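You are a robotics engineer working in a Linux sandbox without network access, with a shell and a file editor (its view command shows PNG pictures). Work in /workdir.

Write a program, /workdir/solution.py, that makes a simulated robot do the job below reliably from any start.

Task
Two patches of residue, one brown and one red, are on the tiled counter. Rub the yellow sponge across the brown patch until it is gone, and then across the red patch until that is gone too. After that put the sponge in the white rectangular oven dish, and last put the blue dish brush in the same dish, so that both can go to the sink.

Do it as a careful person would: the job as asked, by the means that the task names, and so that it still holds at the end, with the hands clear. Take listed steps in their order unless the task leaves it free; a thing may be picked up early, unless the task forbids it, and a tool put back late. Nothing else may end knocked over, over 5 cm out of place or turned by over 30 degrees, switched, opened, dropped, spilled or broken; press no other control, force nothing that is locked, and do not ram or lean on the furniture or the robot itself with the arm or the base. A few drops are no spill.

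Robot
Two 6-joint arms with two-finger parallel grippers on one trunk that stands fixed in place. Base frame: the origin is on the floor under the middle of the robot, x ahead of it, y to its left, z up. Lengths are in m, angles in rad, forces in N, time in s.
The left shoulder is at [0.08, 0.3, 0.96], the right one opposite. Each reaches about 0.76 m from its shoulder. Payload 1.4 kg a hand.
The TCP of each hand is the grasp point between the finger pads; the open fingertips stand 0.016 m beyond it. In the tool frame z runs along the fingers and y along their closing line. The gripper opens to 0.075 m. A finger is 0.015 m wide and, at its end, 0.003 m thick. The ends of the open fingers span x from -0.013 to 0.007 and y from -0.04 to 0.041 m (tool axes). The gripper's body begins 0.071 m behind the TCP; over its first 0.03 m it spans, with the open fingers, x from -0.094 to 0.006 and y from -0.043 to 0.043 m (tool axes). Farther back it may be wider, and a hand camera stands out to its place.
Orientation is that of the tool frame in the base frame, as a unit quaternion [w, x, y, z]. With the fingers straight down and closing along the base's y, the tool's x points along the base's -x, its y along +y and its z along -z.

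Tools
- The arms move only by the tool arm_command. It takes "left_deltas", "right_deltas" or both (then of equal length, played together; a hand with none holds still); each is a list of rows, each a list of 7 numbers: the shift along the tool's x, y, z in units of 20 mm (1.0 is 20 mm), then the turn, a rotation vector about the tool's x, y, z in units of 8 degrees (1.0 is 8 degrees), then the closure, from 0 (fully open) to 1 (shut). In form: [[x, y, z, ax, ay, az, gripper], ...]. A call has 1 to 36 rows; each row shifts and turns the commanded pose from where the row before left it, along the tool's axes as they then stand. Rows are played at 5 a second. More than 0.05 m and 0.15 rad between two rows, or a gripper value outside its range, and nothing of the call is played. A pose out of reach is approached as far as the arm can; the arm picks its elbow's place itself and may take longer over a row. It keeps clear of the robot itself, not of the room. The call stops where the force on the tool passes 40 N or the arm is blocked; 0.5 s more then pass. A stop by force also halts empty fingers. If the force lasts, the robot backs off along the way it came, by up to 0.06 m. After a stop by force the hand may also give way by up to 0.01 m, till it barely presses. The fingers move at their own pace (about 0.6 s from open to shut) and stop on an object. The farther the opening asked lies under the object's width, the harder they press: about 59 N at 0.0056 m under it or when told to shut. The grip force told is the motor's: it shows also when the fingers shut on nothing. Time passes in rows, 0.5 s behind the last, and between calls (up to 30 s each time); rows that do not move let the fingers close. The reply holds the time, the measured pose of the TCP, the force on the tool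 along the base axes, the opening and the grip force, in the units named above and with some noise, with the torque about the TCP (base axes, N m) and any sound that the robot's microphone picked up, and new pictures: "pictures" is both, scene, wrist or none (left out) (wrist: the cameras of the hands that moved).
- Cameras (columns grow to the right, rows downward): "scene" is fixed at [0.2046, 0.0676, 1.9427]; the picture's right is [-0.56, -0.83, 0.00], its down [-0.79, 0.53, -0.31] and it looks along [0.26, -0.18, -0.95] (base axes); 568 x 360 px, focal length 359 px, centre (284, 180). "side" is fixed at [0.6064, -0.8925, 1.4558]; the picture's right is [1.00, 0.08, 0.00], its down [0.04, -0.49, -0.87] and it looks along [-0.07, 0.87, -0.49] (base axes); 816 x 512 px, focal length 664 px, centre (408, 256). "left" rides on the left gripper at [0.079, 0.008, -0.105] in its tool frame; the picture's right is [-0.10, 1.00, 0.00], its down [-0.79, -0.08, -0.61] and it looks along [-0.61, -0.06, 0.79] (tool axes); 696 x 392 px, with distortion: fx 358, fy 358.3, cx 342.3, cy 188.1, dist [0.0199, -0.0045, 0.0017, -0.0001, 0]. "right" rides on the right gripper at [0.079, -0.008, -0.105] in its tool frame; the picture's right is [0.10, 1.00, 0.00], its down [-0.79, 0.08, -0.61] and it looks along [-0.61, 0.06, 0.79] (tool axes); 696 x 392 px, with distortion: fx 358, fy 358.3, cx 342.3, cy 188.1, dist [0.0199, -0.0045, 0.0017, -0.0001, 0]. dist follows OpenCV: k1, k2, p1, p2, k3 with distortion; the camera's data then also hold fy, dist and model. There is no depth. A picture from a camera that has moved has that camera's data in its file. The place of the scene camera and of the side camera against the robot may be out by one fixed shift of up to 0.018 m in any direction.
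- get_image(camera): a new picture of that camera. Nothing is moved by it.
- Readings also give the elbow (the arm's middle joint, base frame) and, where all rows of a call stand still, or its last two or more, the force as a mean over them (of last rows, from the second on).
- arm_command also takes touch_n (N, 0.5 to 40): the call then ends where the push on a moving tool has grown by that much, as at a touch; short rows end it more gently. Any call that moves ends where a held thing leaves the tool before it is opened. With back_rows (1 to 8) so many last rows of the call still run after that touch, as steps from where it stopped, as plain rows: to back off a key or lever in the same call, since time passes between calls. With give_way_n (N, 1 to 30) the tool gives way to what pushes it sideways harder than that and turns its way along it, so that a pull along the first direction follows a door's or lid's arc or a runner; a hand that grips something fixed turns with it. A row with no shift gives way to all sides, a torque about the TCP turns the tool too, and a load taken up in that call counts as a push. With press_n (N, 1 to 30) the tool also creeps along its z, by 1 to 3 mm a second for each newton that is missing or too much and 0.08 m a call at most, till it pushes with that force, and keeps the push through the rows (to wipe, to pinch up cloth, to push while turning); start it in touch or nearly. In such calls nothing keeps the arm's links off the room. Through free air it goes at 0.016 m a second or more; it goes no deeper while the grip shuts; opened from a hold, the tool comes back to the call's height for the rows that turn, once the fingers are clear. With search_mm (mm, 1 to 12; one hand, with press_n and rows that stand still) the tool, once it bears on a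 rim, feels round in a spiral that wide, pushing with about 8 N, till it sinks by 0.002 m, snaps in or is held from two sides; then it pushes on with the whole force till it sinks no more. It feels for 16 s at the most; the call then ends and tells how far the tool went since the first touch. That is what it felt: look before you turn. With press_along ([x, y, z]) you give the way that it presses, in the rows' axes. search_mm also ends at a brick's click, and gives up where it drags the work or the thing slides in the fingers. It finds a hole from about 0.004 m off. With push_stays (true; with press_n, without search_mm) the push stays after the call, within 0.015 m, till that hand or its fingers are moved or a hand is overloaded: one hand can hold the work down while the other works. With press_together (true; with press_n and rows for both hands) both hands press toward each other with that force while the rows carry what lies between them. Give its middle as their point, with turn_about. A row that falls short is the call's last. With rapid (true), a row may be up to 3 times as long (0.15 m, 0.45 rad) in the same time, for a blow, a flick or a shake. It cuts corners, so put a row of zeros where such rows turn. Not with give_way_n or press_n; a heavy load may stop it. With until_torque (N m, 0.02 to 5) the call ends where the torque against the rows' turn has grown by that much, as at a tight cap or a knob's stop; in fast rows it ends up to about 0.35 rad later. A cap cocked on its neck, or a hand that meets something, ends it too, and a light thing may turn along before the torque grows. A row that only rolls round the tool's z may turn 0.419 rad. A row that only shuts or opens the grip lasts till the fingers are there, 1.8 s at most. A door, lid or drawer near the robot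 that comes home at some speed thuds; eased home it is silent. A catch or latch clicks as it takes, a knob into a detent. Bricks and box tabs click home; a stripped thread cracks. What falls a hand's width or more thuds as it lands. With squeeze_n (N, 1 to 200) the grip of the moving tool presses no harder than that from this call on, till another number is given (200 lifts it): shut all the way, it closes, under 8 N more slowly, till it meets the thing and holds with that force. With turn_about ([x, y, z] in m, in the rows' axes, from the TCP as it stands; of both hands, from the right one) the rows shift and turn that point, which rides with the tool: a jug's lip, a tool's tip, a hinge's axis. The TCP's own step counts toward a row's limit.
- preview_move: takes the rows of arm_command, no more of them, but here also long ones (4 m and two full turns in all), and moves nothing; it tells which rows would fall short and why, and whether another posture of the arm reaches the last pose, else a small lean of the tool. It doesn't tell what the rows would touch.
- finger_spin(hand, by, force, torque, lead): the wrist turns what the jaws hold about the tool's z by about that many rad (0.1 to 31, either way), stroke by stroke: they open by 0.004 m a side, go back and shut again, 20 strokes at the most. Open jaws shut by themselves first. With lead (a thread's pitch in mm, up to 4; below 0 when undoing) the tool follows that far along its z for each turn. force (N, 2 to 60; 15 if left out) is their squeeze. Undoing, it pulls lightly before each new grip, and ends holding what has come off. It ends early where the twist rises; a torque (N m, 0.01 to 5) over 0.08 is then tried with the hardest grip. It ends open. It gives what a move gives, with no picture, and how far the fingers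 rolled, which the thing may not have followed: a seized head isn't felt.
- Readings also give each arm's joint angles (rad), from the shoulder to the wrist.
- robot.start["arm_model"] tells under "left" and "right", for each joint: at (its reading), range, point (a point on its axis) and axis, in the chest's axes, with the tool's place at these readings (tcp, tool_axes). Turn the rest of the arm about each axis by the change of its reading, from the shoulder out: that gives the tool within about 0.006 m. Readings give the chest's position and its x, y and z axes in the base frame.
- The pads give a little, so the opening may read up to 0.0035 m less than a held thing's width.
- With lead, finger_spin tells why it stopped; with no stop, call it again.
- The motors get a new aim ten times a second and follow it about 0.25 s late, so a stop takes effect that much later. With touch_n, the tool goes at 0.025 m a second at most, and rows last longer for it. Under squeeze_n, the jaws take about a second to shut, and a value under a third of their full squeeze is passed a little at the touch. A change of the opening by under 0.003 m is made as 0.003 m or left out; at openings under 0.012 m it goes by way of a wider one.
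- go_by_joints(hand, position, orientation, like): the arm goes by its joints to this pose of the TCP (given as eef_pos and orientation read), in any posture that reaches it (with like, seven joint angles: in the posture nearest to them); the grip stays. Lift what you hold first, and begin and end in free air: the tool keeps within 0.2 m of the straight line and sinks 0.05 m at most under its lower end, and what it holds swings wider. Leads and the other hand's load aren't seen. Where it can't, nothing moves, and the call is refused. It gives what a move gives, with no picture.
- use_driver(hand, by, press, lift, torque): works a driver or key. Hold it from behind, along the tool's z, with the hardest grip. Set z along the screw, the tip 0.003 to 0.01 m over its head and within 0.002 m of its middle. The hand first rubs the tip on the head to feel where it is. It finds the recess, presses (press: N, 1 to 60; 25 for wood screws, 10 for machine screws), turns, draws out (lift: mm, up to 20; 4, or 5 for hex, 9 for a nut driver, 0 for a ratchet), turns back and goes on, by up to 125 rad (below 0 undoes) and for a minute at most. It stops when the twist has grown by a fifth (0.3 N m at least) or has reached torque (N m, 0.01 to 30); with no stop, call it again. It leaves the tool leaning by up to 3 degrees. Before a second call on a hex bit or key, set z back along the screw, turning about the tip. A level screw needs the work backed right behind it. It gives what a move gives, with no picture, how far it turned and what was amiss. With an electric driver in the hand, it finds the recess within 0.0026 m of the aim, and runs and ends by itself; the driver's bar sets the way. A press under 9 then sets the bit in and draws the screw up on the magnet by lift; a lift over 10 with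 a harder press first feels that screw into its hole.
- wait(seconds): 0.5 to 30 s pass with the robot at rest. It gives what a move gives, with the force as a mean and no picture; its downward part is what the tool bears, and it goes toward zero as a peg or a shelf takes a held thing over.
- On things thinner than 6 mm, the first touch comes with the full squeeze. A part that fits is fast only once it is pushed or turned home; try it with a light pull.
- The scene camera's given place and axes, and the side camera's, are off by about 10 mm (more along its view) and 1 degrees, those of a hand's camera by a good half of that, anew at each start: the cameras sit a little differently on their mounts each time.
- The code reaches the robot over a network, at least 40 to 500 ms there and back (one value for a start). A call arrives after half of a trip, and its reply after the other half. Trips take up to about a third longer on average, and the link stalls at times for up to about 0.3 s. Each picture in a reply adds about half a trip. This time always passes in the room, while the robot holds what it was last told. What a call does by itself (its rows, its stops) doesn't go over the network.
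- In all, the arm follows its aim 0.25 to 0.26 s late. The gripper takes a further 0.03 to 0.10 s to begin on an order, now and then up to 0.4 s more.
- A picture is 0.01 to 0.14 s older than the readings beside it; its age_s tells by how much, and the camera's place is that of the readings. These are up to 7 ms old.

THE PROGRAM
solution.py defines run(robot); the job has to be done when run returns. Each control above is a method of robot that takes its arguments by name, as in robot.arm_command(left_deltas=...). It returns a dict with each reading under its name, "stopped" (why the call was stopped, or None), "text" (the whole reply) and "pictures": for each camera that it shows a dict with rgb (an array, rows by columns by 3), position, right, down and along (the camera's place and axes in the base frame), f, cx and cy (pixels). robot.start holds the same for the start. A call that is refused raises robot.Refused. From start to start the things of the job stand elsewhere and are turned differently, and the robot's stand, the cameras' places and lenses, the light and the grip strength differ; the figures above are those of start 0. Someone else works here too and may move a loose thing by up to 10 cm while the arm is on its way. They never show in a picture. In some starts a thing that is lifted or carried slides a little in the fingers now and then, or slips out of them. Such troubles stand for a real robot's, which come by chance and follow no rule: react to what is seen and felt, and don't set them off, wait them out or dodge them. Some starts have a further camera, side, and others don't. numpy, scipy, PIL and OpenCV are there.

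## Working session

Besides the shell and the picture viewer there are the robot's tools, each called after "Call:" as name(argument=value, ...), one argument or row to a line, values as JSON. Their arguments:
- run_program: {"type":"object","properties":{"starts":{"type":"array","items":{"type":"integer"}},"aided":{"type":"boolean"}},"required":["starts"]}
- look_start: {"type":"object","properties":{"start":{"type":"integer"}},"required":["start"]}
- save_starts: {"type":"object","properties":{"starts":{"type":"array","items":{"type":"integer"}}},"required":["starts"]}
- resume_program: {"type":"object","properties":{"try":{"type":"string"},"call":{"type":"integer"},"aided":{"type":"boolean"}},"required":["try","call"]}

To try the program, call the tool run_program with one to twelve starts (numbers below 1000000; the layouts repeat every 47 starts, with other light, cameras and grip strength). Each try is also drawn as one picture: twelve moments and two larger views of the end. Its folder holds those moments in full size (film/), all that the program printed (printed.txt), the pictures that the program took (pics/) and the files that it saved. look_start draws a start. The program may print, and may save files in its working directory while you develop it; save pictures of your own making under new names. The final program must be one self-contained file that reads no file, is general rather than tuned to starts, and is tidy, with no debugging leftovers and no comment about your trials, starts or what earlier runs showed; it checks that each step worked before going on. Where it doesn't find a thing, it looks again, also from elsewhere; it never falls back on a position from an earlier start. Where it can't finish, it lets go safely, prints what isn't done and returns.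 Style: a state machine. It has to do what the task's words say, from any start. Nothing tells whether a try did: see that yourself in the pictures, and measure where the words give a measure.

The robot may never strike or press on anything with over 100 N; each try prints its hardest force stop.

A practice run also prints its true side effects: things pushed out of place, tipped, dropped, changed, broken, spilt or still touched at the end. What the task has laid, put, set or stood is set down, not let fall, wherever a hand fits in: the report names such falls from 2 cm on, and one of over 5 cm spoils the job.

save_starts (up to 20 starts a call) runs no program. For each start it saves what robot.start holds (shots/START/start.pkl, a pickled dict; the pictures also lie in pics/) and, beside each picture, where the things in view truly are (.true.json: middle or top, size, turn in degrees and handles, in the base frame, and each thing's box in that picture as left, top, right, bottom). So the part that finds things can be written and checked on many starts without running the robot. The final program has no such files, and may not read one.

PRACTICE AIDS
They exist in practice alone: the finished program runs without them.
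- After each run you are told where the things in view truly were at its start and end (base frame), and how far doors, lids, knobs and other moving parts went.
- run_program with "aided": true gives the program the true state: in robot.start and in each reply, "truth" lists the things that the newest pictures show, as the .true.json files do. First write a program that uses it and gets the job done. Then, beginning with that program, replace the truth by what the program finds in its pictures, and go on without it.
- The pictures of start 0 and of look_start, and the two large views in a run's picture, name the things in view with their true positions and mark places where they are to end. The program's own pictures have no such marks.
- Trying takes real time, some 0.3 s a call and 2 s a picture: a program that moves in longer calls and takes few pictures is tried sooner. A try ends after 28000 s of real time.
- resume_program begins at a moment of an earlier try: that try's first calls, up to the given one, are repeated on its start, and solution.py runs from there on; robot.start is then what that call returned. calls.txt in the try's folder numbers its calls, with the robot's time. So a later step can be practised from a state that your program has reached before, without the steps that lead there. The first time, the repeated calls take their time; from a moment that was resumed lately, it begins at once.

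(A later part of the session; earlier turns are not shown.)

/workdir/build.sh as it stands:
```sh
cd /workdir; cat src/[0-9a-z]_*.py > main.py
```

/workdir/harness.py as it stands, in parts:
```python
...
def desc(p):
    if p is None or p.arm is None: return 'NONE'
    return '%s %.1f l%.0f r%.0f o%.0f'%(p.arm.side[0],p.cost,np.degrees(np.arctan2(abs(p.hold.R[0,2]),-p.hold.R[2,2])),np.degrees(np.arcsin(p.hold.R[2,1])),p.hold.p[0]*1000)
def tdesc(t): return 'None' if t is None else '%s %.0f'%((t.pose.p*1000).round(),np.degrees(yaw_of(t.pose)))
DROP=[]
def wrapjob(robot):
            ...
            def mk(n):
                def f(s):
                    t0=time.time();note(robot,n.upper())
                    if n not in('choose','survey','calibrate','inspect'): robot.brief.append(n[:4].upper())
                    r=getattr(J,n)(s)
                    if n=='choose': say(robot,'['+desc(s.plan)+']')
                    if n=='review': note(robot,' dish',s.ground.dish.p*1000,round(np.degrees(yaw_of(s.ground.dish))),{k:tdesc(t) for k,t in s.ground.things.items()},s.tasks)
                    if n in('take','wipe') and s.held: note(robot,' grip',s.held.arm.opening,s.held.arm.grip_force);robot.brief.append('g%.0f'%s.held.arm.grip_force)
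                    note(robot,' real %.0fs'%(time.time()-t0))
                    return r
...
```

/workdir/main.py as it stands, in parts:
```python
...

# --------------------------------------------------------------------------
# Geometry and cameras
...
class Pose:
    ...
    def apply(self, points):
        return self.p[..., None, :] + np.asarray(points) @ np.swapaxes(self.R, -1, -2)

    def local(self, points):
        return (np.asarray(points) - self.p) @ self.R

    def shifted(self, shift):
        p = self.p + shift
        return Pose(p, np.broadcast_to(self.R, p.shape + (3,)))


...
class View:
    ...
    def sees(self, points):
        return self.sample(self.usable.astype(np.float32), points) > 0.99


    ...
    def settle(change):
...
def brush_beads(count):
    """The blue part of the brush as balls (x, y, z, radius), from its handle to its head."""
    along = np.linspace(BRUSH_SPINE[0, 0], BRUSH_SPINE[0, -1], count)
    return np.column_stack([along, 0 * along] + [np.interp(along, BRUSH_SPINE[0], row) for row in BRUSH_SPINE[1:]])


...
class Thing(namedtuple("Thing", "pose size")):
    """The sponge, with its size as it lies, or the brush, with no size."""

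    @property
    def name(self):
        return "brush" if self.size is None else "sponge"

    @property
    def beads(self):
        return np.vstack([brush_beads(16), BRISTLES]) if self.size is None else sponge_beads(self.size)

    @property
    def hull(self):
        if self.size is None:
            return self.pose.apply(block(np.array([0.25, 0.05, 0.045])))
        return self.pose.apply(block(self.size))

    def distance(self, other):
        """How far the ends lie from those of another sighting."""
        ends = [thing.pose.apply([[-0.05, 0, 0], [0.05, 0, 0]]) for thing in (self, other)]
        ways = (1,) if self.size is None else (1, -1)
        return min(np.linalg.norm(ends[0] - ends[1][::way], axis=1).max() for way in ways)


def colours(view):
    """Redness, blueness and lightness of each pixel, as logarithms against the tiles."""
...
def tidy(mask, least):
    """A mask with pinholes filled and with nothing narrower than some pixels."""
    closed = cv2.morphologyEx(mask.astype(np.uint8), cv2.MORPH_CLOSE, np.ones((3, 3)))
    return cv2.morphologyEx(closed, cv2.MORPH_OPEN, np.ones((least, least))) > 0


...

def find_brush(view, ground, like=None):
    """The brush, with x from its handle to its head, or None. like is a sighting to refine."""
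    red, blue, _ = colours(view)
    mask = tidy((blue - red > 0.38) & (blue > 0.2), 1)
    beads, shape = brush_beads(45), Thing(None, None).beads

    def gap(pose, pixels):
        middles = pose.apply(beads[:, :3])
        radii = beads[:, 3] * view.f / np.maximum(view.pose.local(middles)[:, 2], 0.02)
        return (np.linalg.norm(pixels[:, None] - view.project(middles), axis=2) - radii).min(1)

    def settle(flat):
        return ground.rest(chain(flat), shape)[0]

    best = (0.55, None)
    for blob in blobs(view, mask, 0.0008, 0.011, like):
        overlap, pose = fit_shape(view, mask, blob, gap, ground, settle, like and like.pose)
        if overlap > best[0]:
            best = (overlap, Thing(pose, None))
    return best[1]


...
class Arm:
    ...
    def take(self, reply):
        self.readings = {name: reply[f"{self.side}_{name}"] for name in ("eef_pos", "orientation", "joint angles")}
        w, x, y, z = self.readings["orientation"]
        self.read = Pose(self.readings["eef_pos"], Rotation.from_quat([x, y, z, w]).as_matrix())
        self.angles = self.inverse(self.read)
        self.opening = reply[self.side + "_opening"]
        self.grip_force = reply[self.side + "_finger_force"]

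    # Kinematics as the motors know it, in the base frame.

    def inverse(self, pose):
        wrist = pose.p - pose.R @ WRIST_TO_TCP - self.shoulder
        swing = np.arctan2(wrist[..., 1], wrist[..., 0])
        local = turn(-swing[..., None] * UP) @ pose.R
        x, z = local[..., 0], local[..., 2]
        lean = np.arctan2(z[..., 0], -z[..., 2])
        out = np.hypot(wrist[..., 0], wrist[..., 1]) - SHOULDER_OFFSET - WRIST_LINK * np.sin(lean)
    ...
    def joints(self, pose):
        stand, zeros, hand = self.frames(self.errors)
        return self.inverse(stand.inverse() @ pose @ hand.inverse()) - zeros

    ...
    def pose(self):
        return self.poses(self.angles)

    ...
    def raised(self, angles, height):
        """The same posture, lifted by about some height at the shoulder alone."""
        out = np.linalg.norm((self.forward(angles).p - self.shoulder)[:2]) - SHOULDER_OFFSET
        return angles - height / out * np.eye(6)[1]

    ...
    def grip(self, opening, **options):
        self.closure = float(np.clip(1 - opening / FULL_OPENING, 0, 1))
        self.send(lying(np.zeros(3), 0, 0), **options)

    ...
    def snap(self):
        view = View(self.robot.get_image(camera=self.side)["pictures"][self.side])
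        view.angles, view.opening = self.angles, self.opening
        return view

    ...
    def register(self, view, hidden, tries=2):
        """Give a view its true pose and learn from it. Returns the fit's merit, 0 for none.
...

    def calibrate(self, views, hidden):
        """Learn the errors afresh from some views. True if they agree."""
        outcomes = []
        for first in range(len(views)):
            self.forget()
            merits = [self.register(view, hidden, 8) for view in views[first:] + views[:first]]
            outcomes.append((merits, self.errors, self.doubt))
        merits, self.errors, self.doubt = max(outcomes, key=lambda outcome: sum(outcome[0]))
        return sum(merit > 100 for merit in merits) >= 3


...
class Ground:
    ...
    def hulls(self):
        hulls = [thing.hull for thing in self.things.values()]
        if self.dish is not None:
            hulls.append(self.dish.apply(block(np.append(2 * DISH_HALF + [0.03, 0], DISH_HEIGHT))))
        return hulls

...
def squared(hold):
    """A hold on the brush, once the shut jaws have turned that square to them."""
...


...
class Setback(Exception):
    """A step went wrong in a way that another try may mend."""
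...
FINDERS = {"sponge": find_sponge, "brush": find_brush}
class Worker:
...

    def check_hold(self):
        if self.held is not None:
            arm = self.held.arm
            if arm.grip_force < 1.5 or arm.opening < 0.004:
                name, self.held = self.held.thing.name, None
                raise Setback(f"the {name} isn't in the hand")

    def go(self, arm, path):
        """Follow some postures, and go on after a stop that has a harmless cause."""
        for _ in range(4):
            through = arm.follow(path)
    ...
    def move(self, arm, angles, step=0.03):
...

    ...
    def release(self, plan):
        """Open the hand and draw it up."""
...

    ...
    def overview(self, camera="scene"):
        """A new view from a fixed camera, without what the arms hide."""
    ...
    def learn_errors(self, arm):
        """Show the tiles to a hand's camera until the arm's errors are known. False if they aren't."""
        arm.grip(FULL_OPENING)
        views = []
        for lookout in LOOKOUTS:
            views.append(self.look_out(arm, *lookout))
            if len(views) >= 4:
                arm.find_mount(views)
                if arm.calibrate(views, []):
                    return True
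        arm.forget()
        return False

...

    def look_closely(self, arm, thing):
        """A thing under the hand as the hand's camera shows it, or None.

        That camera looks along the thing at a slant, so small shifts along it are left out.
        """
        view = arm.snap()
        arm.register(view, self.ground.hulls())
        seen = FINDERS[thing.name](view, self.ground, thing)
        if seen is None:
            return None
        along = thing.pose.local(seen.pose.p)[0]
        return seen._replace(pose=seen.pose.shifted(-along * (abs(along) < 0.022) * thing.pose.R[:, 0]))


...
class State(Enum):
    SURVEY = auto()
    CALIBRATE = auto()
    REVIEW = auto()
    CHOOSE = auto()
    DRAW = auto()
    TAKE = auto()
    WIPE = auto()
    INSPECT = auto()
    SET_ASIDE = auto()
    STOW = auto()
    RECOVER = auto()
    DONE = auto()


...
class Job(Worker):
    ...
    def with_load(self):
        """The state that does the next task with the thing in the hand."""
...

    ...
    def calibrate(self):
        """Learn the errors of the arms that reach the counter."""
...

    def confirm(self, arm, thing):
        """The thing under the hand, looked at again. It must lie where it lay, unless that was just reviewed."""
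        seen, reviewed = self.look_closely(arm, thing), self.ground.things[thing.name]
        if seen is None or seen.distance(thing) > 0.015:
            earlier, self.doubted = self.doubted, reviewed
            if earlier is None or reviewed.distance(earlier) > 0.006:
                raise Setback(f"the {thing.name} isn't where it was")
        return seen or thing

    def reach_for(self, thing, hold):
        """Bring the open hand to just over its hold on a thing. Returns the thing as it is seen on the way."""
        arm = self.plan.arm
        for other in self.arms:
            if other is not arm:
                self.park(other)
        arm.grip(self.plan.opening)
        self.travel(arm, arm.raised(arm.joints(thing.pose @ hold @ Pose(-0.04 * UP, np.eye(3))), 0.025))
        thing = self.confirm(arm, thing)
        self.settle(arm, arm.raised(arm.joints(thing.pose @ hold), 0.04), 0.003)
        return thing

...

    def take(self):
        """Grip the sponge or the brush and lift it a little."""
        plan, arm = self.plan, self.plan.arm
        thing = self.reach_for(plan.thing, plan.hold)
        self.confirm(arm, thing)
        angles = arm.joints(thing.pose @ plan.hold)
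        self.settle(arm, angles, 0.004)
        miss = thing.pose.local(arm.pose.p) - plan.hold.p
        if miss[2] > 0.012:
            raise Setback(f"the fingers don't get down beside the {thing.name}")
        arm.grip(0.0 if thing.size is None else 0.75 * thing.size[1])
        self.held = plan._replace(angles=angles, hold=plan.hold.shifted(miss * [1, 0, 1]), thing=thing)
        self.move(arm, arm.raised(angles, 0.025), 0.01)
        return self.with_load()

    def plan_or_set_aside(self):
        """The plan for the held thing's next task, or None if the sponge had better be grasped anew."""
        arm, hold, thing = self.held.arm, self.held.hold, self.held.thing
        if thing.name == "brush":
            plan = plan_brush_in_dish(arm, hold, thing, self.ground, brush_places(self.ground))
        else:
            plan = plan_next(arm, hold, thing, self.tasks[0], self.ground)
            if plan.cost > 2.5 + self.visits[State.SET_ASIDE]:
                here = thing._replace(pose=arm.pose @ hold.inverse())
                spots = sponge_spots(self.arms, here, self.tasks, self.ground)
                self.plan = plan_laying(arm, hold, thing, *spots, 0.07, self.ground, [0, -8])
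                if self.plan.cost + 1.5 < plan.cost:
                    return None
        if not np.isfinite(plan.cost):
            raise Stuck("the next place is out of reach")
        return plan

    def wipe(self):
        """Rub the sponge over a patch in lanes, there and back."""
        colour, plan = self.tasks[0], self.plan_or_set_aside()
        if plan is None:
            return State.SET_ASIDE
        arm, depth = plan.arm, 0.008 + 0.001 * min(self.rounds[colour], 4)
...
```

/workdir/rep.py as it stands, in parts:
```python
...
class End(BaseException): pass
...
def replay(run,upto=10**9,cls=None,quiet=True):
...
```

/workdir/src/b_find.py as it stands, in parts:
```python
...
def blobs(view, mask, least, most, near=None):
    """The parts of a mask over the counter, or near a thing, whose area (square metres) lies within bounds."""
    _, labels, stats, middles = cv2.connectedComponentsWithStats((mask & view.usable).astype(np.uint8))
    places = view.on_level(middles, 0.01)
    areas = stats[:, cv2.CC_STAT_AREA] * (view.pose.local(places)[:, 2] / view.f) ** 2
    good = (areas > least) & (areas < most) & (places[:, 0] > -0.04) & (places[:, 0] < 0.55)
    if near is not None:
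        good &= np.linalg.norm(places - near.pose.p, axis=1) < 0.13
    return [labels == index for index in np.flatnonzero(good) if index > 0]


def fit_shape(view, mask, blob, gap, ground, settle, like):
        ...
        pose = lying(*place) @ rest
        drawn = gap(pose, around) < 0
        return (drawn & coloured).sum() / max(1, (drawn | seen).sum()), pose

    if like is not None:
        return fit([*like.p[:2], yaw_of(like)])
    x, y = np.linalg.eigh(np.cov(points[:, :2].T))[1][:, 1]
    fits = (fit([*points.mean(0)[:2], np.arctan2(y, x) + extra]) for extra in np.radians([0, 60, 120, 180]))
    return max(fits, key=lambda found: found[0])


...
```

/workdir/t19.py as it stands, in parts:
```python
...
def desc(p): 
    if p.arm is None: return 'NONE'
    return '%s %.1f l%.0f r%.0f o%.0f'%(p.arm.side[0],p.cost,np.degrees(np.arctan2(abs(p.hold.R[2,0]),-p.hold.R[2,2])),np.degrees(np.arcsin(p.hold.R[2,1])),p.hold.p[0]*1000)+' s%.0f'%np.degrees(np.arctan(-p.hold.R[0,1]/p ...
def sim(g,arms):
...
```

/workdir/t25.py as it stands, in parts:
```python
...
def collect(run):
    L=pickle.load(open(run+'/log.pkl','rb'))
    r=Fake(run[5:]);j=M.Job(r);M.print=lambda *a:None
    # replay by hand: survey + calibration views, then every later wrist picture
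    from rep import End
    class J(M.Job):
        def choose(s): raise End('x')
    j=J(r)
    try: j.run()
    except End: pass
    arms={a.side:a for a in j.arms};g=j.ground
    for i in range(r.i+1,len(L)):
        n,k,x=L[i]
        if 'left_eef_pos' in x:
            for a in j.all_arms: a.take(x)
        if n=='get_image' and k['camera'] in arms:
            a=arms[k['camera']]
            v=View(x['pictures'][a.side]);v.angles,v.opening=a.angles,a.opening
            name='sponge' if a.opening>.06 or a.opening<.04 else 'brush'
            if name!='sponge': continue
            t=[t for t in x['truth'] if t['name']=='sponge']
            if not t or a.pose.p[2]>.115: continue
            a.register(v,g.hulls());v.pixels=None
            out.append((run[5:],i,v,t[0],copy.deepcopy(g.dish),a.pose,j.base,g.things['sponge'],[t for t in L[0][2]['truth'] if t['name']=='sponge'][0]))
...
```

```bash
cd /workdir; python - <<'E'
s=open('src/e_job.py').read()
s=s.replace('''    def check_hold(self):
        if self.held is not None:
            arm = self.held.arm
            if arm.grip_force < 1.5 or arm.opening < 0.004:
                name, self.held = self.held.thing.name, None
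                raise Setback(f"the {name} isn't in the hand")
''','''    def check_hold(self):
        """Raise a setback if the load is gone. A grip that has given way is felt a second time."""
        if self.held is not None and not self.held.arm.grips:
            held = self.held
            held.arm.take(self.robot.wait(seconds=0.6))
            if not held.arm.grips:
                self.held = None
                held.arm.grip(held.opening)
                raise Setback(f"the {held.thing.name} isn't in the hand")
''')
old=s[s.index("    def look_closely"):s.index("# ------",s.index("    def look_closely"))]
s=s.replace(old,'''    def look_closely(self, arm, thing):
        """A thing under the hand as the hand's camera shows it, or None."""
        view = arm.snap()
        arm.register(view, self.ground.hulls())
        return FINDERS[thing.name](view, self.ground, thing)


''')
old=s[s.index("    def confirm"):s.index("    def reach_for")]
s=s.replace(old,'''    def confirm(self, arm, thing):
        """The thing under the hand, looked at again. It must lie where it lay, unless that was just reviewed.

        The hand's camera looks along the thing at a slant, so its word counts only across it.
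        """
        seen, reviewed, along = self.look_closely(arm, thing), self.ground.things[thing.name], np.inf
        if seen is not None:
            along = thing.pose.local(seen.pose.p)[0]
            seen = seen._replace(pose=seen.pose.shifted(-along * thing.pose.R[:, 0]))
        if abs(along) > 0.022 or seen.distance(thing) > 0.015:
            earlier, self.doubted = self.doubted, reviewed
            if earlier is None or reviewed.distance(earlier) > 0.006:
                raise Setback(f"the {thing.name} isn't where it was")
        return seen or thing

''')
old=s[s.index("    def take(self)"):s.index("    def plan_or_set_aside")]
s=s.replace(old,'''    def take(self):
        """Grip the sponge or the brush."""
        plan, arm = self.plan, self.plan.arm
        thing = self.reach_for(plan.thing, plan.hold)
        self.confirm(arm, thing)
        angles = arm.joints(thing.pose @ plan.hold)
        self.settle(arm, arm.raised(angles, 0.001), 0.004)
        if thing.pose.local(arm.pose.p)[2] > plan.hold.p[2] + 0.012:
            raise Setback(f"the fingers don't get down beside the {thing.name}")
        if thing.name == "brush":
            self.move(arm, arm.raised(angles, -0.002), 0.004)
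            arm.grip(0.0, squeeze_n=9)
            arm.grip(0.0, squeeze_n=45)
        else:
            arm.grip(0.75 * thing.size[1])
        hold = plan.hold.shifted((thing.pose.local(arm.pose.p) - plan.hold.p) * [1, 0, 1])
        self.held = plan._replace(angles=angles, hold=squared(hold) if thing.name == "brush" else hold, thing=thing)
        self.check_hold()
        return State.LIFT

    def lift(self):
        """Lift the load a little. A brush that slides toward the fingertips is laid down again."""
        held, arm = self.held, self.held.arm
        if held.thing.name == "sponge" or self.visits[State.LIFT] > 6:
            self.move(arm, arm.raised(held.angles, 0.025), 0.01)
            return self.with_load()
        before = brush_mask(arm.snap())
        self.move(arm, arm.raised(held.angles, 0.025), 0.01)
        after = brush_mask(arm.snap())
        print("seat %.2f" % ((before & after).sum() / (before | after).sum()))
        if (before & after).sum() < 0.8 * (before | after).sum():
            self.move(arm, held.angles, 0.008)
            self.release(held)
            raise Setback("the brush has slid in the fingers")
        return self.with_load()

''')
s=s.replace("    TAKE = auto()\n","    TAKE = auto()\n    LIFT = auto()\n")
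open('src/e_job.py','w').write(s)

s=open('src/c_arm.py').read()
s=s.replace('''    # Kinematics as the motors know it''','''    @property
    def grips(self):
        return self.grip_force > 1.5 and self.opening > 0.004

    # Kinematics as the motors know it''')
s=s.replace('''        view.angles, view.opening = self.angles, self.opening
''','''        view.angles, view.opening, view.pose = self.angles, self.opening, self.pose @ self.mount
''')
s=s.replace("def calibrate(self, views, hidden):","def calibrate(self, views):").replace("self.register(view, hidden, 8)","self.register(view, [], 8)")
open('src/c_arm.py','w').write(s)
s=open('src/e_job.py').read().replace("arm.calibrate(views, [])","arm.calibrate(views)");open('src/e_job.py','w').write(s)

s=open('src/b_find.py').read()
s=s.replace('''def find_brush(view, ground, like=None):
    """The brush, with x from its handle to its head, or None. like is a sighting to refine."""
    red, blue, _ = colours(view)
    mask = tidy((blue - red > 0.38) & (blue > 0.2), 1)
    beads, shape = brush_beads(45), Thing(None, None).beads
''','''def brush_mask(view):
    red, blue, _ = colours(view)
    return tidy((blue - red > 0.38) & (blue > 0.2), 1)


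def find_brush(view, ground, like=None):
    """The brush, with x from its handle to its head, or None. like is a sighting to refine."""
    mask, beads, shape = brush_mask(view), brush_beads(45), Thing(None, None).beads
''')
open('src/b_find.py','w').write(s)
s=open('harness.py').read()
s=s.replace("p.hold.p[0]*1000)\ndef tdesc","p.hold.p[0]*1000)+(' s%.0f'%np.degrees(np.arctan(-p.hold.R[0,1]/p.hold.R[1,1])) if p.thing.size is None else '')\ndef tdesc").replace("np.arctan2(abs(p.hold.R[0,2]),-p.hold.R[2,2])","np.arctan2(abs(p.hold.R[2,0]),-p.hold.R[2,2])")
s=s.replace("'calibrate','inspect')","'calibrate','inspect','lift')")
open('harness.py','w').write(s)
E
sh build.sh; cat > t28.py <<'E'
# overlaps of all blobs for the brush in the scene pictures of some runs
import pickle,sys,glob
import main as M
from main import *
from rep import replay
ov=[]
f0=M.fit_shape
def fs(view,mask,blob,gap,ground,settle,like):
    o,p=f0(view,mask,blob,gap,ground,settle,like)
    if sys._getframe(1).f_code.co_name=='find_brush' and p is not None: print('   ',view.rgb.shape[1],like is not None,'%.2f'%o,(p.p*1000).round(),blob.sum())
    return o,p
M.fit_shape=fs
for run,calls in(('017_start116',range(72,92)),('017_start109',(62,75,86))):
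    class J(M.Job):
        def choose(s):
            from rep import End
            raise End('x')
    j,r=replay(run,cls=J);L=r.L
    for i in range(r.i,len(L)):
        n,k,x=L[i]
        if 'left_eef_pos' in x:
            for a in j.all_arms: a.take(x)
        if n=='get_image' and i in calls:
            print(run,i,k);r.i=i-1
            if k['camera'] in('scene','side'): v=j.overview(k['camera'])
            else:
                a=[a for a in j.arms if a.side==k['camera']][0];v=a.snap();a.register(v,j.ground.hulls())
            M.find_brush(v,j.ground)
E
python t28.py
```

```text
    568 False 0.21 [279. 477.   0.] 179
    568 False 0.80 [  56. -307.    0.] 794
x
017_start116 72 {'camera': 'scene'}
    568 False 0.21 [279. 477.   0.] 179
    568 False 0.81 [  56. -307.    0.] 795
017_start116 75 {'camera': 'right'}
    696 False 0.84 [  61. -310.    0.] 6565
    696 False 0.41 [ 176. -692.    0.] 401
    696 False 0.57 [  211. -1075.     0.] 920
017_start116 77 {'camera': 'right'}
    696 False 0.82 [  61. -312.    0.] 8184
    696 False 0.51 [ 179. -692.    0.] 398
    696 False 0.54 [  209. -1106.     0.] 764
017_start116 85 {'camera': 'scene'}
    568 False 0.21 [280. 475.   0.] 180
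017_start116 86 {'camera': 'scene'}
    568 False 0.18 [338. 458.   0.] 176
017_start116 87 {'camera': 'side'}
    816 False 0.33 [302. 542.   0.] 1321
017_start116 89 {'camera': 'left'}
    696 False 0.45 [368. 548.   0.] 3929
017_start116 91 {'camera': 'left'}
    696 False 0.82 [491. 492.   0.] 535
    568 False 0.22 [380. 443.   0.] 108
    568 False 0.85 [ 139. -331.    0.] 502
x
017_start109 62 {'camera': 'scene'}
    568 False 0.20 [339. 454.   0.] 109
    568 False 0.86 [ 139. -331.    0.] 501
017_start109 75 {'camera': 'scene'}
    568 False 0.23 [301. 466.   0.] 109
    568 False 0.68 [ 192. -358.    0.] 338
017_start109 86 {'camera': 'scene'}
    568 False 0.23 [292. 470.   0.] 109
    568 False 0.70 [ 217. -365.    0.] 362
```

```bash
cd /workdir; python - <<'E'
s=open('src/b_find.py').read()
s=s.replace('''    if near is not None:
        good &= np.linalg.norm(places - near.pose.p, axis=1) < 0.13
''','''    if near is None:
        good &= np.linalg.norm(places - view.pose.p, axis=1) < 3 * view.pose.p[2]
    else:
        good &= np.linalg.norm(places - near.pose.p, axis=1) < 0.13
''')
s=s.replace('''    return max(fits, key=lambda found: found[0])
''','''    overlap, pose = max(fits, key=lambda found: found[0])
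    in_view = view.sees(pose.apply([[-0.04, 0, 0.02], [0, 0, 0.02], [0.04, 0, 0.02]])[None]).sum() >= 2
    return overlap * in_view, pose
''')
open('src/b_find.py','w').write(s)
E
sh build.sh; python t28.py | grep -A3 " 91 "; cat solution.py
```

```text
017_start116 91 {'camera': 'left'}
    568 False 0.22 [380. 443.   0.] 108
    568 False 0.85 [ 139. -331.    0.] 502
x
import sys; sys.path.insert(0,'/workdir')
from harness import run
```

Call:
run_program(
  starts=[109,116,119,118,120,121,122,123,124,125,126,127],
  aided=true,
)

```text
start 109: the program ran to its end; ended at 189 s after 91 calls; force stops 0; side effects: none; picture: runs/018_start109/film.png
truly, at the start (base frame, m): sponge middle [0.584, 0.089, 0.928]; oven dish middle [0.652, -0.156, 0.942], turned -176.0 degrees; dish brush middle [0.57, -0.439, 0.932], turned 67.0 degrees; top drawer middle [0.628, -0.385, 0.78], slid to 0.0 (shut 0.0, open 0.475); glass pot lid middle [0.53, 0.6, 0.949], turned -90.0 degrees; second drawer middle [0.628, -0.385, 0.636], slid to 0.0 (shut 0.0, open 0.475)
truly, at the end (base frame, m): sponge middle [0.584, -0.127, 0.934]; oven dish middle [0.652, -0.156, 0.942], turned -176.0 degrees; dish brush middle [0.654, -0.188, 0.938], turned 24.0 degrees; glass pot lid middle [0.53, 0.6, 0.949], turned -90.0 degrees; left front burner knob middle [0.414, -0.695, 0.832], turned to 128.0 degrees (shut 0.0, open 170.0); top drawer middle [0.628, -0.385, 0.78], slid to 0.0 (shut 0.0, open 0.475)
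truly, parts that move: top drawer slides from 0 (shut) to 475 (open) mm: 0 at the start, 0 to 0 on the way, 0 at the end; second drawer slides from 0 (shut) to 475 (open) mm: 0 at the start, 0 to 0 on the way, 0 at the end; kitchen scale tare button slides from 0 (shut) to 2 (open) mm: -0 at the start, -0 to -0 on the way, -0 at the end; dial turns from 0 (shut) to 355 (open) degrees: 0 at the start, 0 to 0 on the way, 0 at the end; left front burner knob turns from 0 (shut) to 170 (open) degrees: 128 at the start, 128 to 128 on the way, 128 at the end
REVI [l 3.7 l33 r0 o-5] TAKE d5 d8 g6 WIPE g6 stains 0 share 1.00 WIPE g6 stains 23 share 1.00 WIPE g6 stains 0 share 1.00 STOW REVI [r 3.6 l48 r0 o30 s-14] TAKE d48 TAKE: the brush isn't where it was RECO REVI [r 3.5 l48 r0 o30 s-14] TAKE d55 d70 g42 seat 0.99 STOW REVI Done: t=189

start 116: the program ran to its end; ended at 165 s after 81 calls; force stops 0; side effects: none; picture: runs/018_start116/film.png
truly, at the start (base frame, m): sponge middle [0.637, 0.113, 0.928]; oven dish middle [0.616, -0.112, 0.942], turned -172.0 degrees; dish brush middle [0.536, -0.366, 0.932], turned 146.0 degrees; top drawer middle [0.678, -0.335, 0.78], slid to 0.0 (shut 0.0, open 0.475); right pan cupboard door middle [0.479, 0.135, 0.51], turned to 0.0 degrees (shut 0.0, open 108.0); second drawer middle [0.678, -0.335, 0.636], slid to 0.0 (shut 0.0, open 0.475); glass pot lid middle [0.58, 0.65, 0.949], turned -90.0 degrees
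truly, at the end (base frame, m): sponge middle [0.544, -0.107, 0.934]; oven dish middle [0.616, -0.112, 0.942], turned -172.0 degrees; dish brush middle [0.623, -0.167, 0.938], turned -167.0 degrees; left front burner knob middle [0.464, -0.645, 0.832], turned to 128.0 degrees (shut 0.0, open 170.0); glass pot lid middle [0.58, 0.65, 0.949], turned -90.0 degrees
truly, parts that move: top drawer slides from 0 (shut) to 475 (open) mm: 0 at the start, 0 to 0 on the way, 0 at the end; right pan cupboard door turns from 0 (shut) to 108 (open) degrees: 0 at the start, 0 to 0 on the way, 0 at the end; second drawer slides from 0 (shut) to 475 (open) mm: 0 at the start, 0 to 0 on the way, 0 at the end; left front burner knob turns from 0 (shut) to 170 (open) degrees: 128 at the start, 128 to 128 on the way, 128 at the end; kitchen scale tare button slides from 0 (shut) to 2 (open) mm: -0 at the start, -0 to -0 on the way, -0 at the end; left rear burner knob turns from 0 (shut) to 170 (open) degrees: 128 at the start, 128 to 128 on the way, 128 at the end
REVI [l 3.3 l45 r-4 o-7] TAKE d11 d9 g6 WIPE g6 stains 0 share 1.00 WIPE g5 stains 2 share 1.00 WIPE g5 stains 0 share 1.00 STOW REVI [r 1.4 l24 r-0 o45 s-0] TAKE d5 d6 g35 seat 0.87 STOW REVI Done: t=165

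start 119: the program ran to its end; ended at 195 s after 97 calls; force stops 0; side effects: none; picture: runs/018_start119/film.png
truly, at the start (base frame, m): sponge middle [0.638, 0.108, 0.928]; oven dish middle [0.65, -0.07, 0.942], turned 0.0 degrees; dish brush middle [0.672, -0.272, 0.932], turned 165.0 degrees; top drawer middle [0.678, -0.285, 0.78], slid to 0.0 (shut 0.0, open 0.475); right pan cupboard door middle [0.479, 0.185, 0.51], turned to 0.0 degrees (shut 0.0, open 108.0); left rear burner knob middle [0.464, -0.705, 0.832], turned to 128.0 degrees (shut 0.0, open 170.0); second drawer middle [0.678, -0.285, 0.636], slid to 0.0 (shut 0.0, open 0.475)
truly, at the end (base frame, m): sponge middle [0.577, -0.036, 0.934]; oven dish middle [0.65, -0.07, 0.942], turned 0.0 degrees; dish brush middle [0.643, -0.092, 0.938], turned -160.0 degrees; left front burner knob middle [0.464, -0.595, 0.832], turned to 128.0 degrees (shut 0.0, open 170.0); left rear burner knob middle [0.464, -0.705, 0.832], turned to 128.0 degrees (shut 0.0, open 170.0); glass pot lid middle [0.58, 0.7, 0.949], turned -90.0 degrees
truly, parts that move: top drawer slides from 0 (shut) to 475 (open) mm: 0 at the start, 0 to 0 on the way, 0 at the end; right pan cupboard door turns from 0 (shut) to 108 (open) degrees: 0 at the start, 0 to 0 on the way, 0 at the end; left rear burner knob turns from 0 (shut) to 170 (open) degrees: 128 at the start, 128 to 128 on the way, 128 at the end; second drawer slides from 0 (shut) to 475 (open) mm: 0 at the start, 0 to 0 on the way, 0 at the end; left front burner knob turns from 0 (shut) to 170 (open) degrees: 128 at the start, 128 to 128 on the way, 128 at the end; kitchen scale tare button slides from 0 (shut) to 2 (open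) mm: -0 at the start, -0 to -0 on the way, -0 at the end; third drawer slides from 0 (shut) to 475 (open) mm: 0 at the start, 0 to 0 on the way, 0 at the end
REVI [l 2.2 l46 r0 o6] DRAW d9 REVI [l 2.4 l48 r-4 o-7] TAKE d12 d10 g6 WIPE g6 stains 0 share 1.00 WIPE g6 stains 6 share 1.00 WIPE g7 stains 0 share 1.00 STOW REVI [r 1.5 l36 r0 o56 s-0] TAKE d1 d2 g39 seat 0.81 STOW REVI Done: t=195

start 118: the program ran to its end; ended at 356 s after 173 calls; force stops 1, the hardest at 40 N; side effects: none; picture: runs/018_start118/film.png
truly, at the start (base frame, m): sponge middle [0.586, 0.043, 0.928]; oven dish middle [0.623, -0.17, 0.942], turned -11.0 degrees; dish brush middle [0.55, -0.459, 0.932], turned -110.0 degrees; top drawer middle [0.628, -0.385, 0.78], slid to 0.0 (shut 0.0, open 0.475); glass pot lid middle [0.53, 0.6, 0.949], turned -90.0 degrees; second drawer middle [0.628, -0.385, 0.636], slid to 0.0 (shut 0.0, open 0.475)
truly, at the end (base frame, m): sponge middle [0.561, -0.129, 0.934]; oven dish middle [0.623, -0.17, 0.942], turned -11.0 degrees; dish brush middle [0.642, -0.173, 0.938], turned 13.0 degrees; glass pot lid middle [0.53, 0.6, 0.949], turned -90.0 degrees; left front burner knob middle [0.414, -0.695, 0.832], turned to 128.0 degrees (shut 0.0, open 170.0); top drawer middle [0.628, -0.385, 0.78], slid to 0.0 (shut 0.0, open 0.475)
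truly, parts that move: top drawer slides from 0 (shut) to 475 (open) mm: 0 at the start, 0 to 0 on the way, 0 at the end; second drawer slides from 0 (shut) to 475 (open) mm: 0 at the start, 0 to 0 on the way, 0 at the end; dial turns from 0 (shut) to 355 (open) degrees: 0 at the start, 0 to 0 on the way, 0 at the end; left front burner knob turns from 0 (shut) to 170 (open) degrees: 128 at the start, 128 to 128 on the way, 128 at the end
REVI [l 3.7 l36 r0 o-6] TAKE d3 d2 g7 WIPE g7 stains 0 share 0.98 WIPE g7 stains 17 share 1.00 WIPE g7 stains 0 share 1.00 STOW REVI [r 1.7 l33 r8 o24 s-0] TAKE dNone TAKE: the brush isn't where it was RECO REVI [r 1.5 l33 r8 o24 s-0] TAKE dNone d26 g59 seat 0.75 LIFT: the brush has slid in the fingers RECO REVI [r 1.5 l33 r8 o24 s-0] TAKE dNone dNone TAKE: the brush isn't in the hand RECO REVI [r 6.0 l45 r16 o25 s28] TAKE d12 d6 TAKE: the fingers don't get down beside the brush RECO REVI [r 7.0 l48 r16 o26 s28] TAKE d10 d39 TAKE: the brush isn't where it was RECO REVI [r 8.2 l48 r16 o59 s28] TAKE dNone TAKE: the brush isn't where it was RECO REVI [r 8.2 l48 r16 o59 s28] TAKE d46 d87   [call 137 stopped: stopped in row 3 (right hand): the arm was blocked (hand on something outside); the comman] TAKE: the hand has met something RECO   [call 139 stopped: stopped (right hand): the force on the tool passed its limit at 40 N (the readings are fro] REVI [r 9.2 l51 r16 o10 s28] TAKE d35 TAKE: the brush isn't where it was RECO REVI [r 9.2 l51 r16 o10 s28] TAKE d34 d8 g46 seat 0.92 STOW REVI Done: t=356

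start 120: the program ran to its end; ended at 196 s after 81 calls; force stops 0; side effects: none; picture: runs/018_start120/film.png
truly, at the start (base frame, m): sponge middle [0.539, 0.103, 0.928]; oven dish middle [0.502, -0.122, 0.942], turned 179.0 degrees; dish brush middle [0.527, -0.403, 0.932], turned -73.0 degrees; left front burner knob middle [0.364, -0.645, 0.832], turned to 128.0 degrees (shut 0.0, open 170.0); left rear burner knob middle [0.364, -0.755, 0.832], turned to 128.0 degrees (shut 0.0, open 170.0); glass pot lid middle [0.48, 0.65, 0.949], turned -90.0 degrees; top drawer middle [0.578, -0.335, 0.78], slid to 0.0 (shut 0.0, open 0.475); raw poblano pepper middle [0.739, 0.242, 0.941], turned 11.0 degrees
truly, at the end (base frame, m): sponge middle [0.427, -0.083, 0.934]; oven dish middle [0.502, -0.122, 0.942], turned 179.0 degrees; dish brush middle [0.501, -0.155, 0.938], turned 18.0 degrees; left front burner knob middle [0.364, -0.645, 0.832], turned to 128.0 degrees (shut 0.0, open 170.0); left rear burner knob middle [0.364, -0.755, 0.832], turned to 128.0 degrees (shut 0.0, open 170.0); top drawer middle [0.578, -0.335, 0.78], slid to 0.0 (shut 0.0, open 0.475)
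truly, parts that move: left front burner knob turns from 0 (shut) to 170 (open) degrees: 128 at the start, 128 to 128 on the way, 128 at the end; left rear burner knob turns from 0 (shut) to 170 (open) degrees: 128 at the start, 128 to 128 on the way, 128 at the end; top drawer slides from 0 (shut) to 475 (open) mm: 0 at the start, 0 to 0 on the way, 0 at the end; kitchen scale tare button slides from 0 (shut) to 2 (open) mm: -0 at the start, -0 to -0 on the way, -0 at the end; second drawer slides from 0 (shut) to 475 (open) mm: 0 at the start, 0 to 0 on the way, 0 at the end
REVI [l 0.7 l30 r0 o-5] TAKE d5 d7 g6 WIPE g7 stains 0 share 1.00 WIPE g7 stains 10 share 1.00 WIPE g7 stains 0 share 1.00 STOW REVI [r 0.1 l21 r0 o7 s-0] TAKE d2 d1 g42 seat 0.90 STOW REVI Done: t=195

start 121: the program ran to its end; ended at 171 s after 82 calls; force stops 0; side effects: none; picture: runs/018_start121/film.png
truly, at the start (base frame, m): sponge middle [0.589, 0.062, 0.928]; oven dish middle [0.579, -0.117, 0.942], turned 180.0 degrees; dish brush middle [0.514, -0.333, 0.932], turned -156.0 degrees; top drawer middle [0.628, -0.335, 0.78], slid to 0.0 (shut 0.0, open 0.475); left front burner knob middle [0.414, -0.645, 0.832], turned to 128.0 degrees (shut 0.0, open 170.0); second drawer middle [0.628, -0.335, 0.636], slid to 0.0 (shut 0.0, open 0.475); glass pot lid middle [0.53, 0.65, 0.949], turned -90.0 degrees; right pan cupboard door middle [0.429, 0.135, 0.51], turned to 0.0 degrees (shut 0.0, open 108.0)
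truly, at the end (base frame, m): sponge middle [0.522, -0.081, 0.934]; oven dish middle [0.579, -0.117, 0.942], turned 179.0 degrees; dish brush middle [0.581, -0.147, 0.938], turned -166.0 degrees; left front burner knob middle [0.414, -0.645, 0.832], turned to 128.0 degrees (shut 0.0, open 170.0); glass pot lid middle [0.53, 0.65, 0.949], turned -90.0 degrees; top drawer middle [0.628, -0.335, 0.78], slid to 0.0 (shut 0.0, open 0.475); left rear burner knob middle [0.414, -0.755, 0.832], turned to 128.0 degrees (shut 0.0, open 170.0)
truly, parts that move: top drawer slides from 0 (shut) to 475 (open) mm: 0 at the start, 0 to 0 on the way, 0 at the end; left front burner knob turns from 0 (shut) to 170 (open) degrees: 128 at the start, 128 to 128 on the way, 128 at the end; second drawer slides from 0 (shut) to 475 (open) mm: 0 at the start, 0 to 0 on the way, 0 at the end; right pan cupboard door turns from 0 (shut) to 108 (open) degrees: 0 at the start, 0 to 0 on the way, 0 at the end; kitchen scale tare button slides from 0 (shut) to 2 (open) mm: -0 at the start, -0 to -0 on the way, -0 at the end; left rear burner knob turns from 0 (shut) to 170 (open) degrees: 128 at the start, 128 to 128 on the way, 128 at the end
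REVI [l 1.8 l39 r0 o-16] TAKE d7 d3 g6 WIPE g6 stains 0 share 1.00 WIPE g6 stains 17 share 1.00 WIPE g6 stains 0 share 1.00 STOW REVI [r 0.4 l24 r-0 o17 s-0] TAKE d3 d1 g41 seat 0.83 STOW REVI Done: t=170

start 122: the program ran to its end; ended at 205 s after 110 calls; force stops 0; side effects: none; picture: runs/018_start122/film.png
truly, at the start (base frame, m): sponge middle [0.592, 0.063, 0.928]; oven dish middle [0.649, -0.167, 0.942], turned -4.0 degrees; dish brush middle [0.654, -0.391, 0.932], turned -173.0 degrees; top drawer middle [0.628, -0.385, 0.78], slid to 0.0 (shut 0.0, open 0.475); glass pot lid middle [0.53, 0.6, 0.949], turned -90.0 degrees; second drawer middle [0.628, -0.385, 0.636], slid to 0.0 (shut 0.0, open 0.475); right pan cupboard door middle [0.429, 0.085, 0.51], turned to 0.0 degrees (shut 0.0, open 108.0)
truly, at the end (base frame, m): sponge middle [0.579, -0.125, 0.934]; oven dish middle [0.649, -0.167, 0.942], turned -4.0 degrees; dish brush middle [0.644, -0.191, 0.938], turned -164.0 degrees; glass pot lid middle [0.53, 0.6, 0.949], turned -90.0 degrees; left front burner knob middle [0.414, -0.695, 0.832], turned to 128.0 degrees (shut 0.0, open 170.0); top drawer middle [0.628, -0.385, 0.78], slid to 0.0 (shut 0.0, open 0.475)
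truly, parts that move: top drawer slides from 0 (shut) to 475 (open) mm: 0 at the start, 0 to 0 on the way, 0 at the end; second drawer slides from 0 (shut) to 475 (open) mm: 0 at the start, 0 to 0 on the way, 0 at the end; right pan cupboard door turns from 0 (shut) to 108 (open) degrees: 0 at the start, 0 to 0 on the way, 0 at the end; dial turns from 0 (shut) to 355 (open) degrees: 0 at the start, 0 to 0 on the way, 0 at the end; left front burner knob turns from 0 (shut) to 170 (open) degrees: 128 at the start, 128 to 128 on the way, 128 at the end
REVI [l 4.6 l42 r0 o5] DRAW d7 REVI [l 4.0 l42 r0 o-7] TAKE d4 d4 g6 WIPE g6 stains 0 share 1.00 WIPE g6 stains 12 share 1.00 WIPE g6 stains 0 share 1.00 STOW SET_ REVI [r 0.3 l30 r0 o-5] TAKE d3 d8 g8 STOW REVI [r 1.3 l30 r0 o58 s-0] TAKE d2 d4 g42 seat 0.99 STOW REVI Done: t=205

start 123: the program ran to its end; ended at 164 s after 86 calls; force stops 0; side effects: none; picture: runs/018_start123/film.png
truly, at the start (base frame, m): sponge middle [0.593, 0.25, 0.928]; oven dish middle [0.554, -0.002, 0.942], turned 8.0 degrees; dish brush middle [0.587, -0.275, 0.932], turned -175.0 degrees; left front burner knob middle [0.414, -0.545, 0.832], turned to 128.0 degrees (shut 0.0, open 170.0); top drawer middle [0.628, -0.235, 0.78], slid to 0.0 (shut 0.0, open 0.475); left rear burner knob middle [0.414, -0.655, 0.832], turned to 128.0 degrees (shut 0.0, open 170.0); right pan cupboard door middle [0.429, 0.235, 0.51], turned to 0.0 degrees (shut 0.0, open 108.0); second drawer middle [0.628, -0.235, 0.636], slid to 0.0 (shut 0.0, open 0.475)
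truly, at the end (base frame, m): sponge middle [0.473, 0.023, 0.934]; oven dish middle [0.554, -0.002, 0.942], turned 8.0 degrees; dish brush middle [0.55, -0.047, 0.938], turned -161.0 degrees; left front burner knob middle [0.414, -0.545, 0.832], turned to 128.0 degrees (shut 0.0, open 170.0); left rear burner knob middle [0.414, -0.655, 0.832], turned to 128.0 degrees (shut 0.0, open 170.0)
truly, parts that move: left front burner knob turns from 0 (shut) to 170 (open) degrees: 128 at the start, 128 to 128 on the way, 128 at the end; top drawer slides from 0 (shut) to 475 (open) mm: 0 at the start, 0 to 0 on the way, 0 at the end; left rear burner knob turns from 0 (shut) to 170 (open) degrees: 128 at the start, 128 to 128 on the way, 128 at the end; right pan cupboard door turns from 0 (shut) to 108 (open) degrees: 0 at the start, 0 to 0 on the way, 0 at the end; second drawer slides from 0 (shut) to 475 (open) mm: 0 at the start, 0 to 0 on the way, 0 at the end; kitchen scale tare button slides from 0 (shut) to 2 (open) mm: -0 at the start, -0 to -0 on the way, -0 at the end
REVI [l 0.6 l30 r0 o-5] TAKE d4 d4 g7 WIPE g6 stains 0 share 1.00 WIPE g6 stains 10 share 1.00 WIPE g6 stains 0 share 1.00 STOW REVI [r 0.7 l24 r-0 o31 s-0] TAKE d3 d2 g35 seat 0.99 STOW REVI Done: t=164

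start 124: the program ran to its end; ended at 192 s after 100 calls; force stops 0; side effects: none; picture: runs/018_start124/film.png
truly, at the start (base frame, m): sponge middle [0.644, 0.154, 0.928]; oven dish middle [0.65, -0.07, 0.942], turned 0.0 degrees; dish brush middle [0.639, -0.303, 0.932], turned 173.0 degrees; top drawer middle [0.678, -0.285, 0.78], slid to 0.0 (shut 0.0, open 0.475); right pan cupboard door middle [0.479, 0.185, 0.51], turned to 0.0 degrees (shut 0.0, open 108.0); second drawer middle [0.678, -0.285, 0.636], slid to 0.0 (shut 0.0, open 0.475)
truly, at the end (base frame, m): sponge middle [0.576, -0.031, 0.934]; oven dish middle [0.65, -0.07, 0.942], turned 0.0 degrees; dish brush middle [0.644, -0.094, 0.938], turned -160.0 degrees; left front burner knob middle [0.464, -0.595, 0.832], turned to 128.0 degrees (shut 0.0, open 170.0); left rear burner knob middle [0.464, -0.705, 0.832], turned to 128.0 degrees (shut 0.0, open 170.0); glass pot lid middle [0.58, 0.7, 0.949], turned -90.0 degrees
truly, parts that move: top drawer slides from 0 (shut) to 475 (open) mm: 0 at the start, 0 to 0 on the way, 0 at the end; right pan cupboard door turns from 0 (shut) to 108 (open) degrees: 0 at the start, 0 to 0 on the way, 0 at the end; second drawer slides from 0 (shut) to 475 (open) mm: 0 at the start, 0 to 0 on the way, 0 at the end; left front burner knob turns from 0 (shut) to 170 (open) degrees: 128 at the start, 128 to 128 on the way, 128 at the end; left rear burner knob turns from 0 (shut) to 170 (open) degrees: 128 at the start, 128 to 128 on the way, 128 at the end; kitchen scale tare button slides from 0 (shut) to 2 (open) mm: -0 at the start, -0 to -0 on the way, -0 at the end
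REVI [l 2.1 l38 r0 o-3] DRAW d4 REVI [l 1.3 l45 r0 o-7] TAKE d9 d8 g6 WIPE g6 stains 0 share 1.00 WIPE g6 stains 25 share 1.00 WIPE g6 stains 0 share 1.00 STOW REVI [r 1.3 l30 r0 o58 s-0] TAKE dNone TAKE: the brush isn't where it was RECO REVI [r 1.3 l30 r0 o58 s-0] TAKE d5 d1 g36 seat 0.92 STOW REVI Done: t=192

start 125: the program ran to its end; ended at 192 s after 100 calls; force stops 0; side effects: none; picture: runs/018_start125/film.png
truly, at the start (base frame, m): sponge middle [0.592, 0.113, 0.928]; oven dish middle [0.578, -0.099, 0.942], turned -172.0 degrees; dish brush middle [0.525, -0.379, 0.932], turned 122.0 degrees; top drawer middle [0.628, -0.335, 0.78], slid to 0.0 (shut 0.0, open 0.475); second drawer middle [0.628, -0.335, 0.636], slid to 0.0 (shut 0.0, open 0.475); glass pot lid middle [0.53, 0.65, 0.949], turned -90.0 degrees; right pan cupboard door middle [0.429, 0.135, 0.51], turned to 0.0 degrees (shut 0.0, open 108.0)
truly, at the end (base frame, m): sponge middle [0.503, -0.079, 0.934]; oven dish middle [0.578, -0.099, 0.942], turned -172.0 degrees; dish brush middle [0.581, -0.153, 0.938], turned -180.0 degrees; left front burner knob middle [0.414, -0.645, 0.832], turned to 128.0 degrees (shut 0.0, open 170.0); glass pot lid middle [0.53, 0.65, 0.949], turned -90.0 degrees; top drawer middle [0.628, -0.335, 0.78], slid to 0.0 (shut 0.0, open 0.475); left rear burner knob middle [0.414, -0.755, 0.832], turned to 128.0 degrees (shut 0.0, open 170.0)
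truly, parts that move: top drawer slides from 0 (shut) to 475 (open) mm: 0 at the start, 0 to 0 on the way, 0 at the end; second drawer slides from 0 (shut) to 475 (open) mm: 0 at the start, 0 to 0 on the way, 0 at the end; right pan cupboard door turns from 0 (shut) to 108 (open) degrees: 0 at the start, 0 to 0 on the way, 0 at the end; kitchen scale tare button slides from 0 (shut) to 2 (open) mm: -0 at the start, -0 to -0 on the way, -0 at the end; left rear burner knob turns from 0 (shut) to 170 (open) degrees: 128 at the start, 128 to 128 on the way, 128 at the end; left front burner knob turns from 0 (shut) to 170 (open) degrees: 128 at the start, 128 to 128 on the way, 128 at the end
REVI [l 1.2 l36 r0 o-6] TAKE d5 d3 g6 WIPE g6 stains 0 share 1.00 WIPE g6 stains 21 share 1.00 WIPE g6 stains 0 share 1.00 STOW REVI [l 0.8 l36 r0 o-6] TAKE d4 d5 g6 STOW REVI [r 0.5 l24 r-0 o17 s-0] TAKE d2 d1 g41 seat 0.96 STOW REVI Done: t=192

start 126: the program ran to its end; ended at 146 s after 76 calls; force stops 0; side effects: none; picture: runs/018_start126/film.png
truly, at the start (base frame, m): sponge middle [0.603, 0.069, 0.928]; oven dish middle [0.52, -0.154, 0.942], turned 8.0 degrees; dish brush middle [0.573, -0.394, 0.932], turned 23.0 degrees; left front burner knob middle [0.414, -0.695, 0.832], turned to 128.0 degrees (shut 0.0, open 170.0); top drawer middle [0.628, -0.385, 0.78], slid to 0.0 (shut 0.0, open 0.475); glass pot lid middle [0.53, 0.6, 0.949], turned -90.0 degrees; second drawer middle [0.628, -0.385, 0.636], slid to 0.0 (shut 0.0, open 0.475); right pan cupboard door middle [0.429, 0.085, 0.51], turned to 0.0 degrees (shut 0.0, open 108.0)
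truly, at the end (base frame, m): sponge middle [0.446, -0.135, 0.934]; oven dish middle [0.52, -0.154, 0.942], turned 8.0 degrees; dish brush middle [0.521, -0.176, 0.938], turned 33.0 degrees; glass pot lid middle [0.53, 0.6, 0.949], turned -90.0 degrees; left front burner knob middle [0.414, -0.695, 0.832], turned to 128.0 degrees (shut 0.0, open 170.0); top drawer middle [0.628, -0.385, 0.78], slid to 0.0 (shut 0.0, open 0.475)
truly, parts that move: left front burner knob turns from 0 (shut) to 170 (open) degrees: 128 at the start, 128 to 128 on the way, 128 at the end; top drawer slides from 0 (shut) to 475 (open) mm: 0 at the start, 0 to 0 on the way, 0 at the end; second drawer slides from 0 (shut) to 475 (open) mm: 0 at the start, 0 to 0 on the way, 0 at the end; right pan cupboard door turns from 0 (shut) to 108 (open) degrees: 0 at the start, 0 to 0 on the way, 0 at the end; kitchen scale tare button slides from 0 (shut) to 2 (open) mm: -0 at the start, -0 to -0 on the way, -0 at the end; third drawer slides from 0 (shut) to 475 (open) mm: 0 at the start, 0 to 0 on the way, 0 at the end
REVI [l 3.7 l48 r4 o-17] TAKE d4 d9 g6 WIPE g6 stains 0 share 1.00 WIPE g6 stains 0 share 1.00 STOW REVI [r 0.3 l30 r0 o8 s-0] TAKE d3 d0 g50 seat 0.90 STOW REVI Done: t=146

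start 127: the program ran to its end; ended at 209 s after 95 calls; force stops 0; side effects: none; picture: runs/018_start127/film.png
truly, at the start (base frame, m): sponge middle [0.61, 0.055, 0.928]; oven dish middle [0.6, -0.12, 0.942], turned 0.0 degrees; dish brush middle [0.54, -0.304, 0.932], turned 164.0 degrees; top drawer middle [0.628, -0.335, 0.78], slid to 0.0 (shut 0.0, open 0.475); second drawer middle [0.628, -0.335, 0.636], slid to 0.0 (shut 0.0, open 0.475); glass pot lid middle [0.53, 0.65, 0.949], turned -90.0 degrees; right pan cupboard door middle [0.429, 0.135, 0.51], turned to 0.0 degrees (shut 0.0, open 108.0)
truly, at the end (base frame, m): sponge middle [0.531, -0.091, 0.934]; oven dish middle [0.6, -0.12, 0.942], turned 0.0 degrees; dish brush middle [0.597, -0.154, 0.938], turned -165.0 degrees; left front burner knob middle [0.414, -0.645, 0.832], turned to 128.0 degrees (shut 0.0, open 170.0); glass pot lid middle [0.53, 0.65, 0.949], turned -90.0 degrees; top drawer middle [0.628, -0.335, 0.78], slid to 0.0 (shut 0.0, open 0.475); left rear burner knob middle [0.414, -0.755, 0.832], turned to 128.0 degrees (shut 0.0, open 170.0)
truly, parts that move: top drawer slides from 0 (shut) to 475 (open) mm: 0 at the start, 0 to 0 on the way, 0 at the end; second drawer slides from 0 (shut) to 475 (open) mm: 0 at the start, 0 to 0 on the way, 0 at the end; right pan cupboard door turns from 0 (shut) to 108 (open) degrees: 0 at the start, 0 to 0 on the way, 0 at the end; kitchen scale tare button slides from 0 (shut) to 2 (open) mm: -0 at the start, -0 to -0 on the way, -0 at the end; left front burner knob turns from 0 (shut) to 170 (open) degrees: 128 at the start, 128 to 128 on the way, 128 at the end; left rear burner knob turns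 from 0 (shut) to 170 (open) degrees: 128 at the start, 128 to 128 on the way, 128 at the end
REVI [l 2.2 l42 r0 o5] DRAW d7 REVI [l 1.4 l45 r0 o-7] TAKE d10 d8 g6 WIPE g6 stains 0 share 1.00 WIPE g6 stains 9 share 1.00 WIPE g6 stains 0 share 1.00 STOW REVI [r 1.1 l24 r-0 o45 s-0] TAKE d6 d6 g54 seat 0.90 STOW REVI Done: t=208
```

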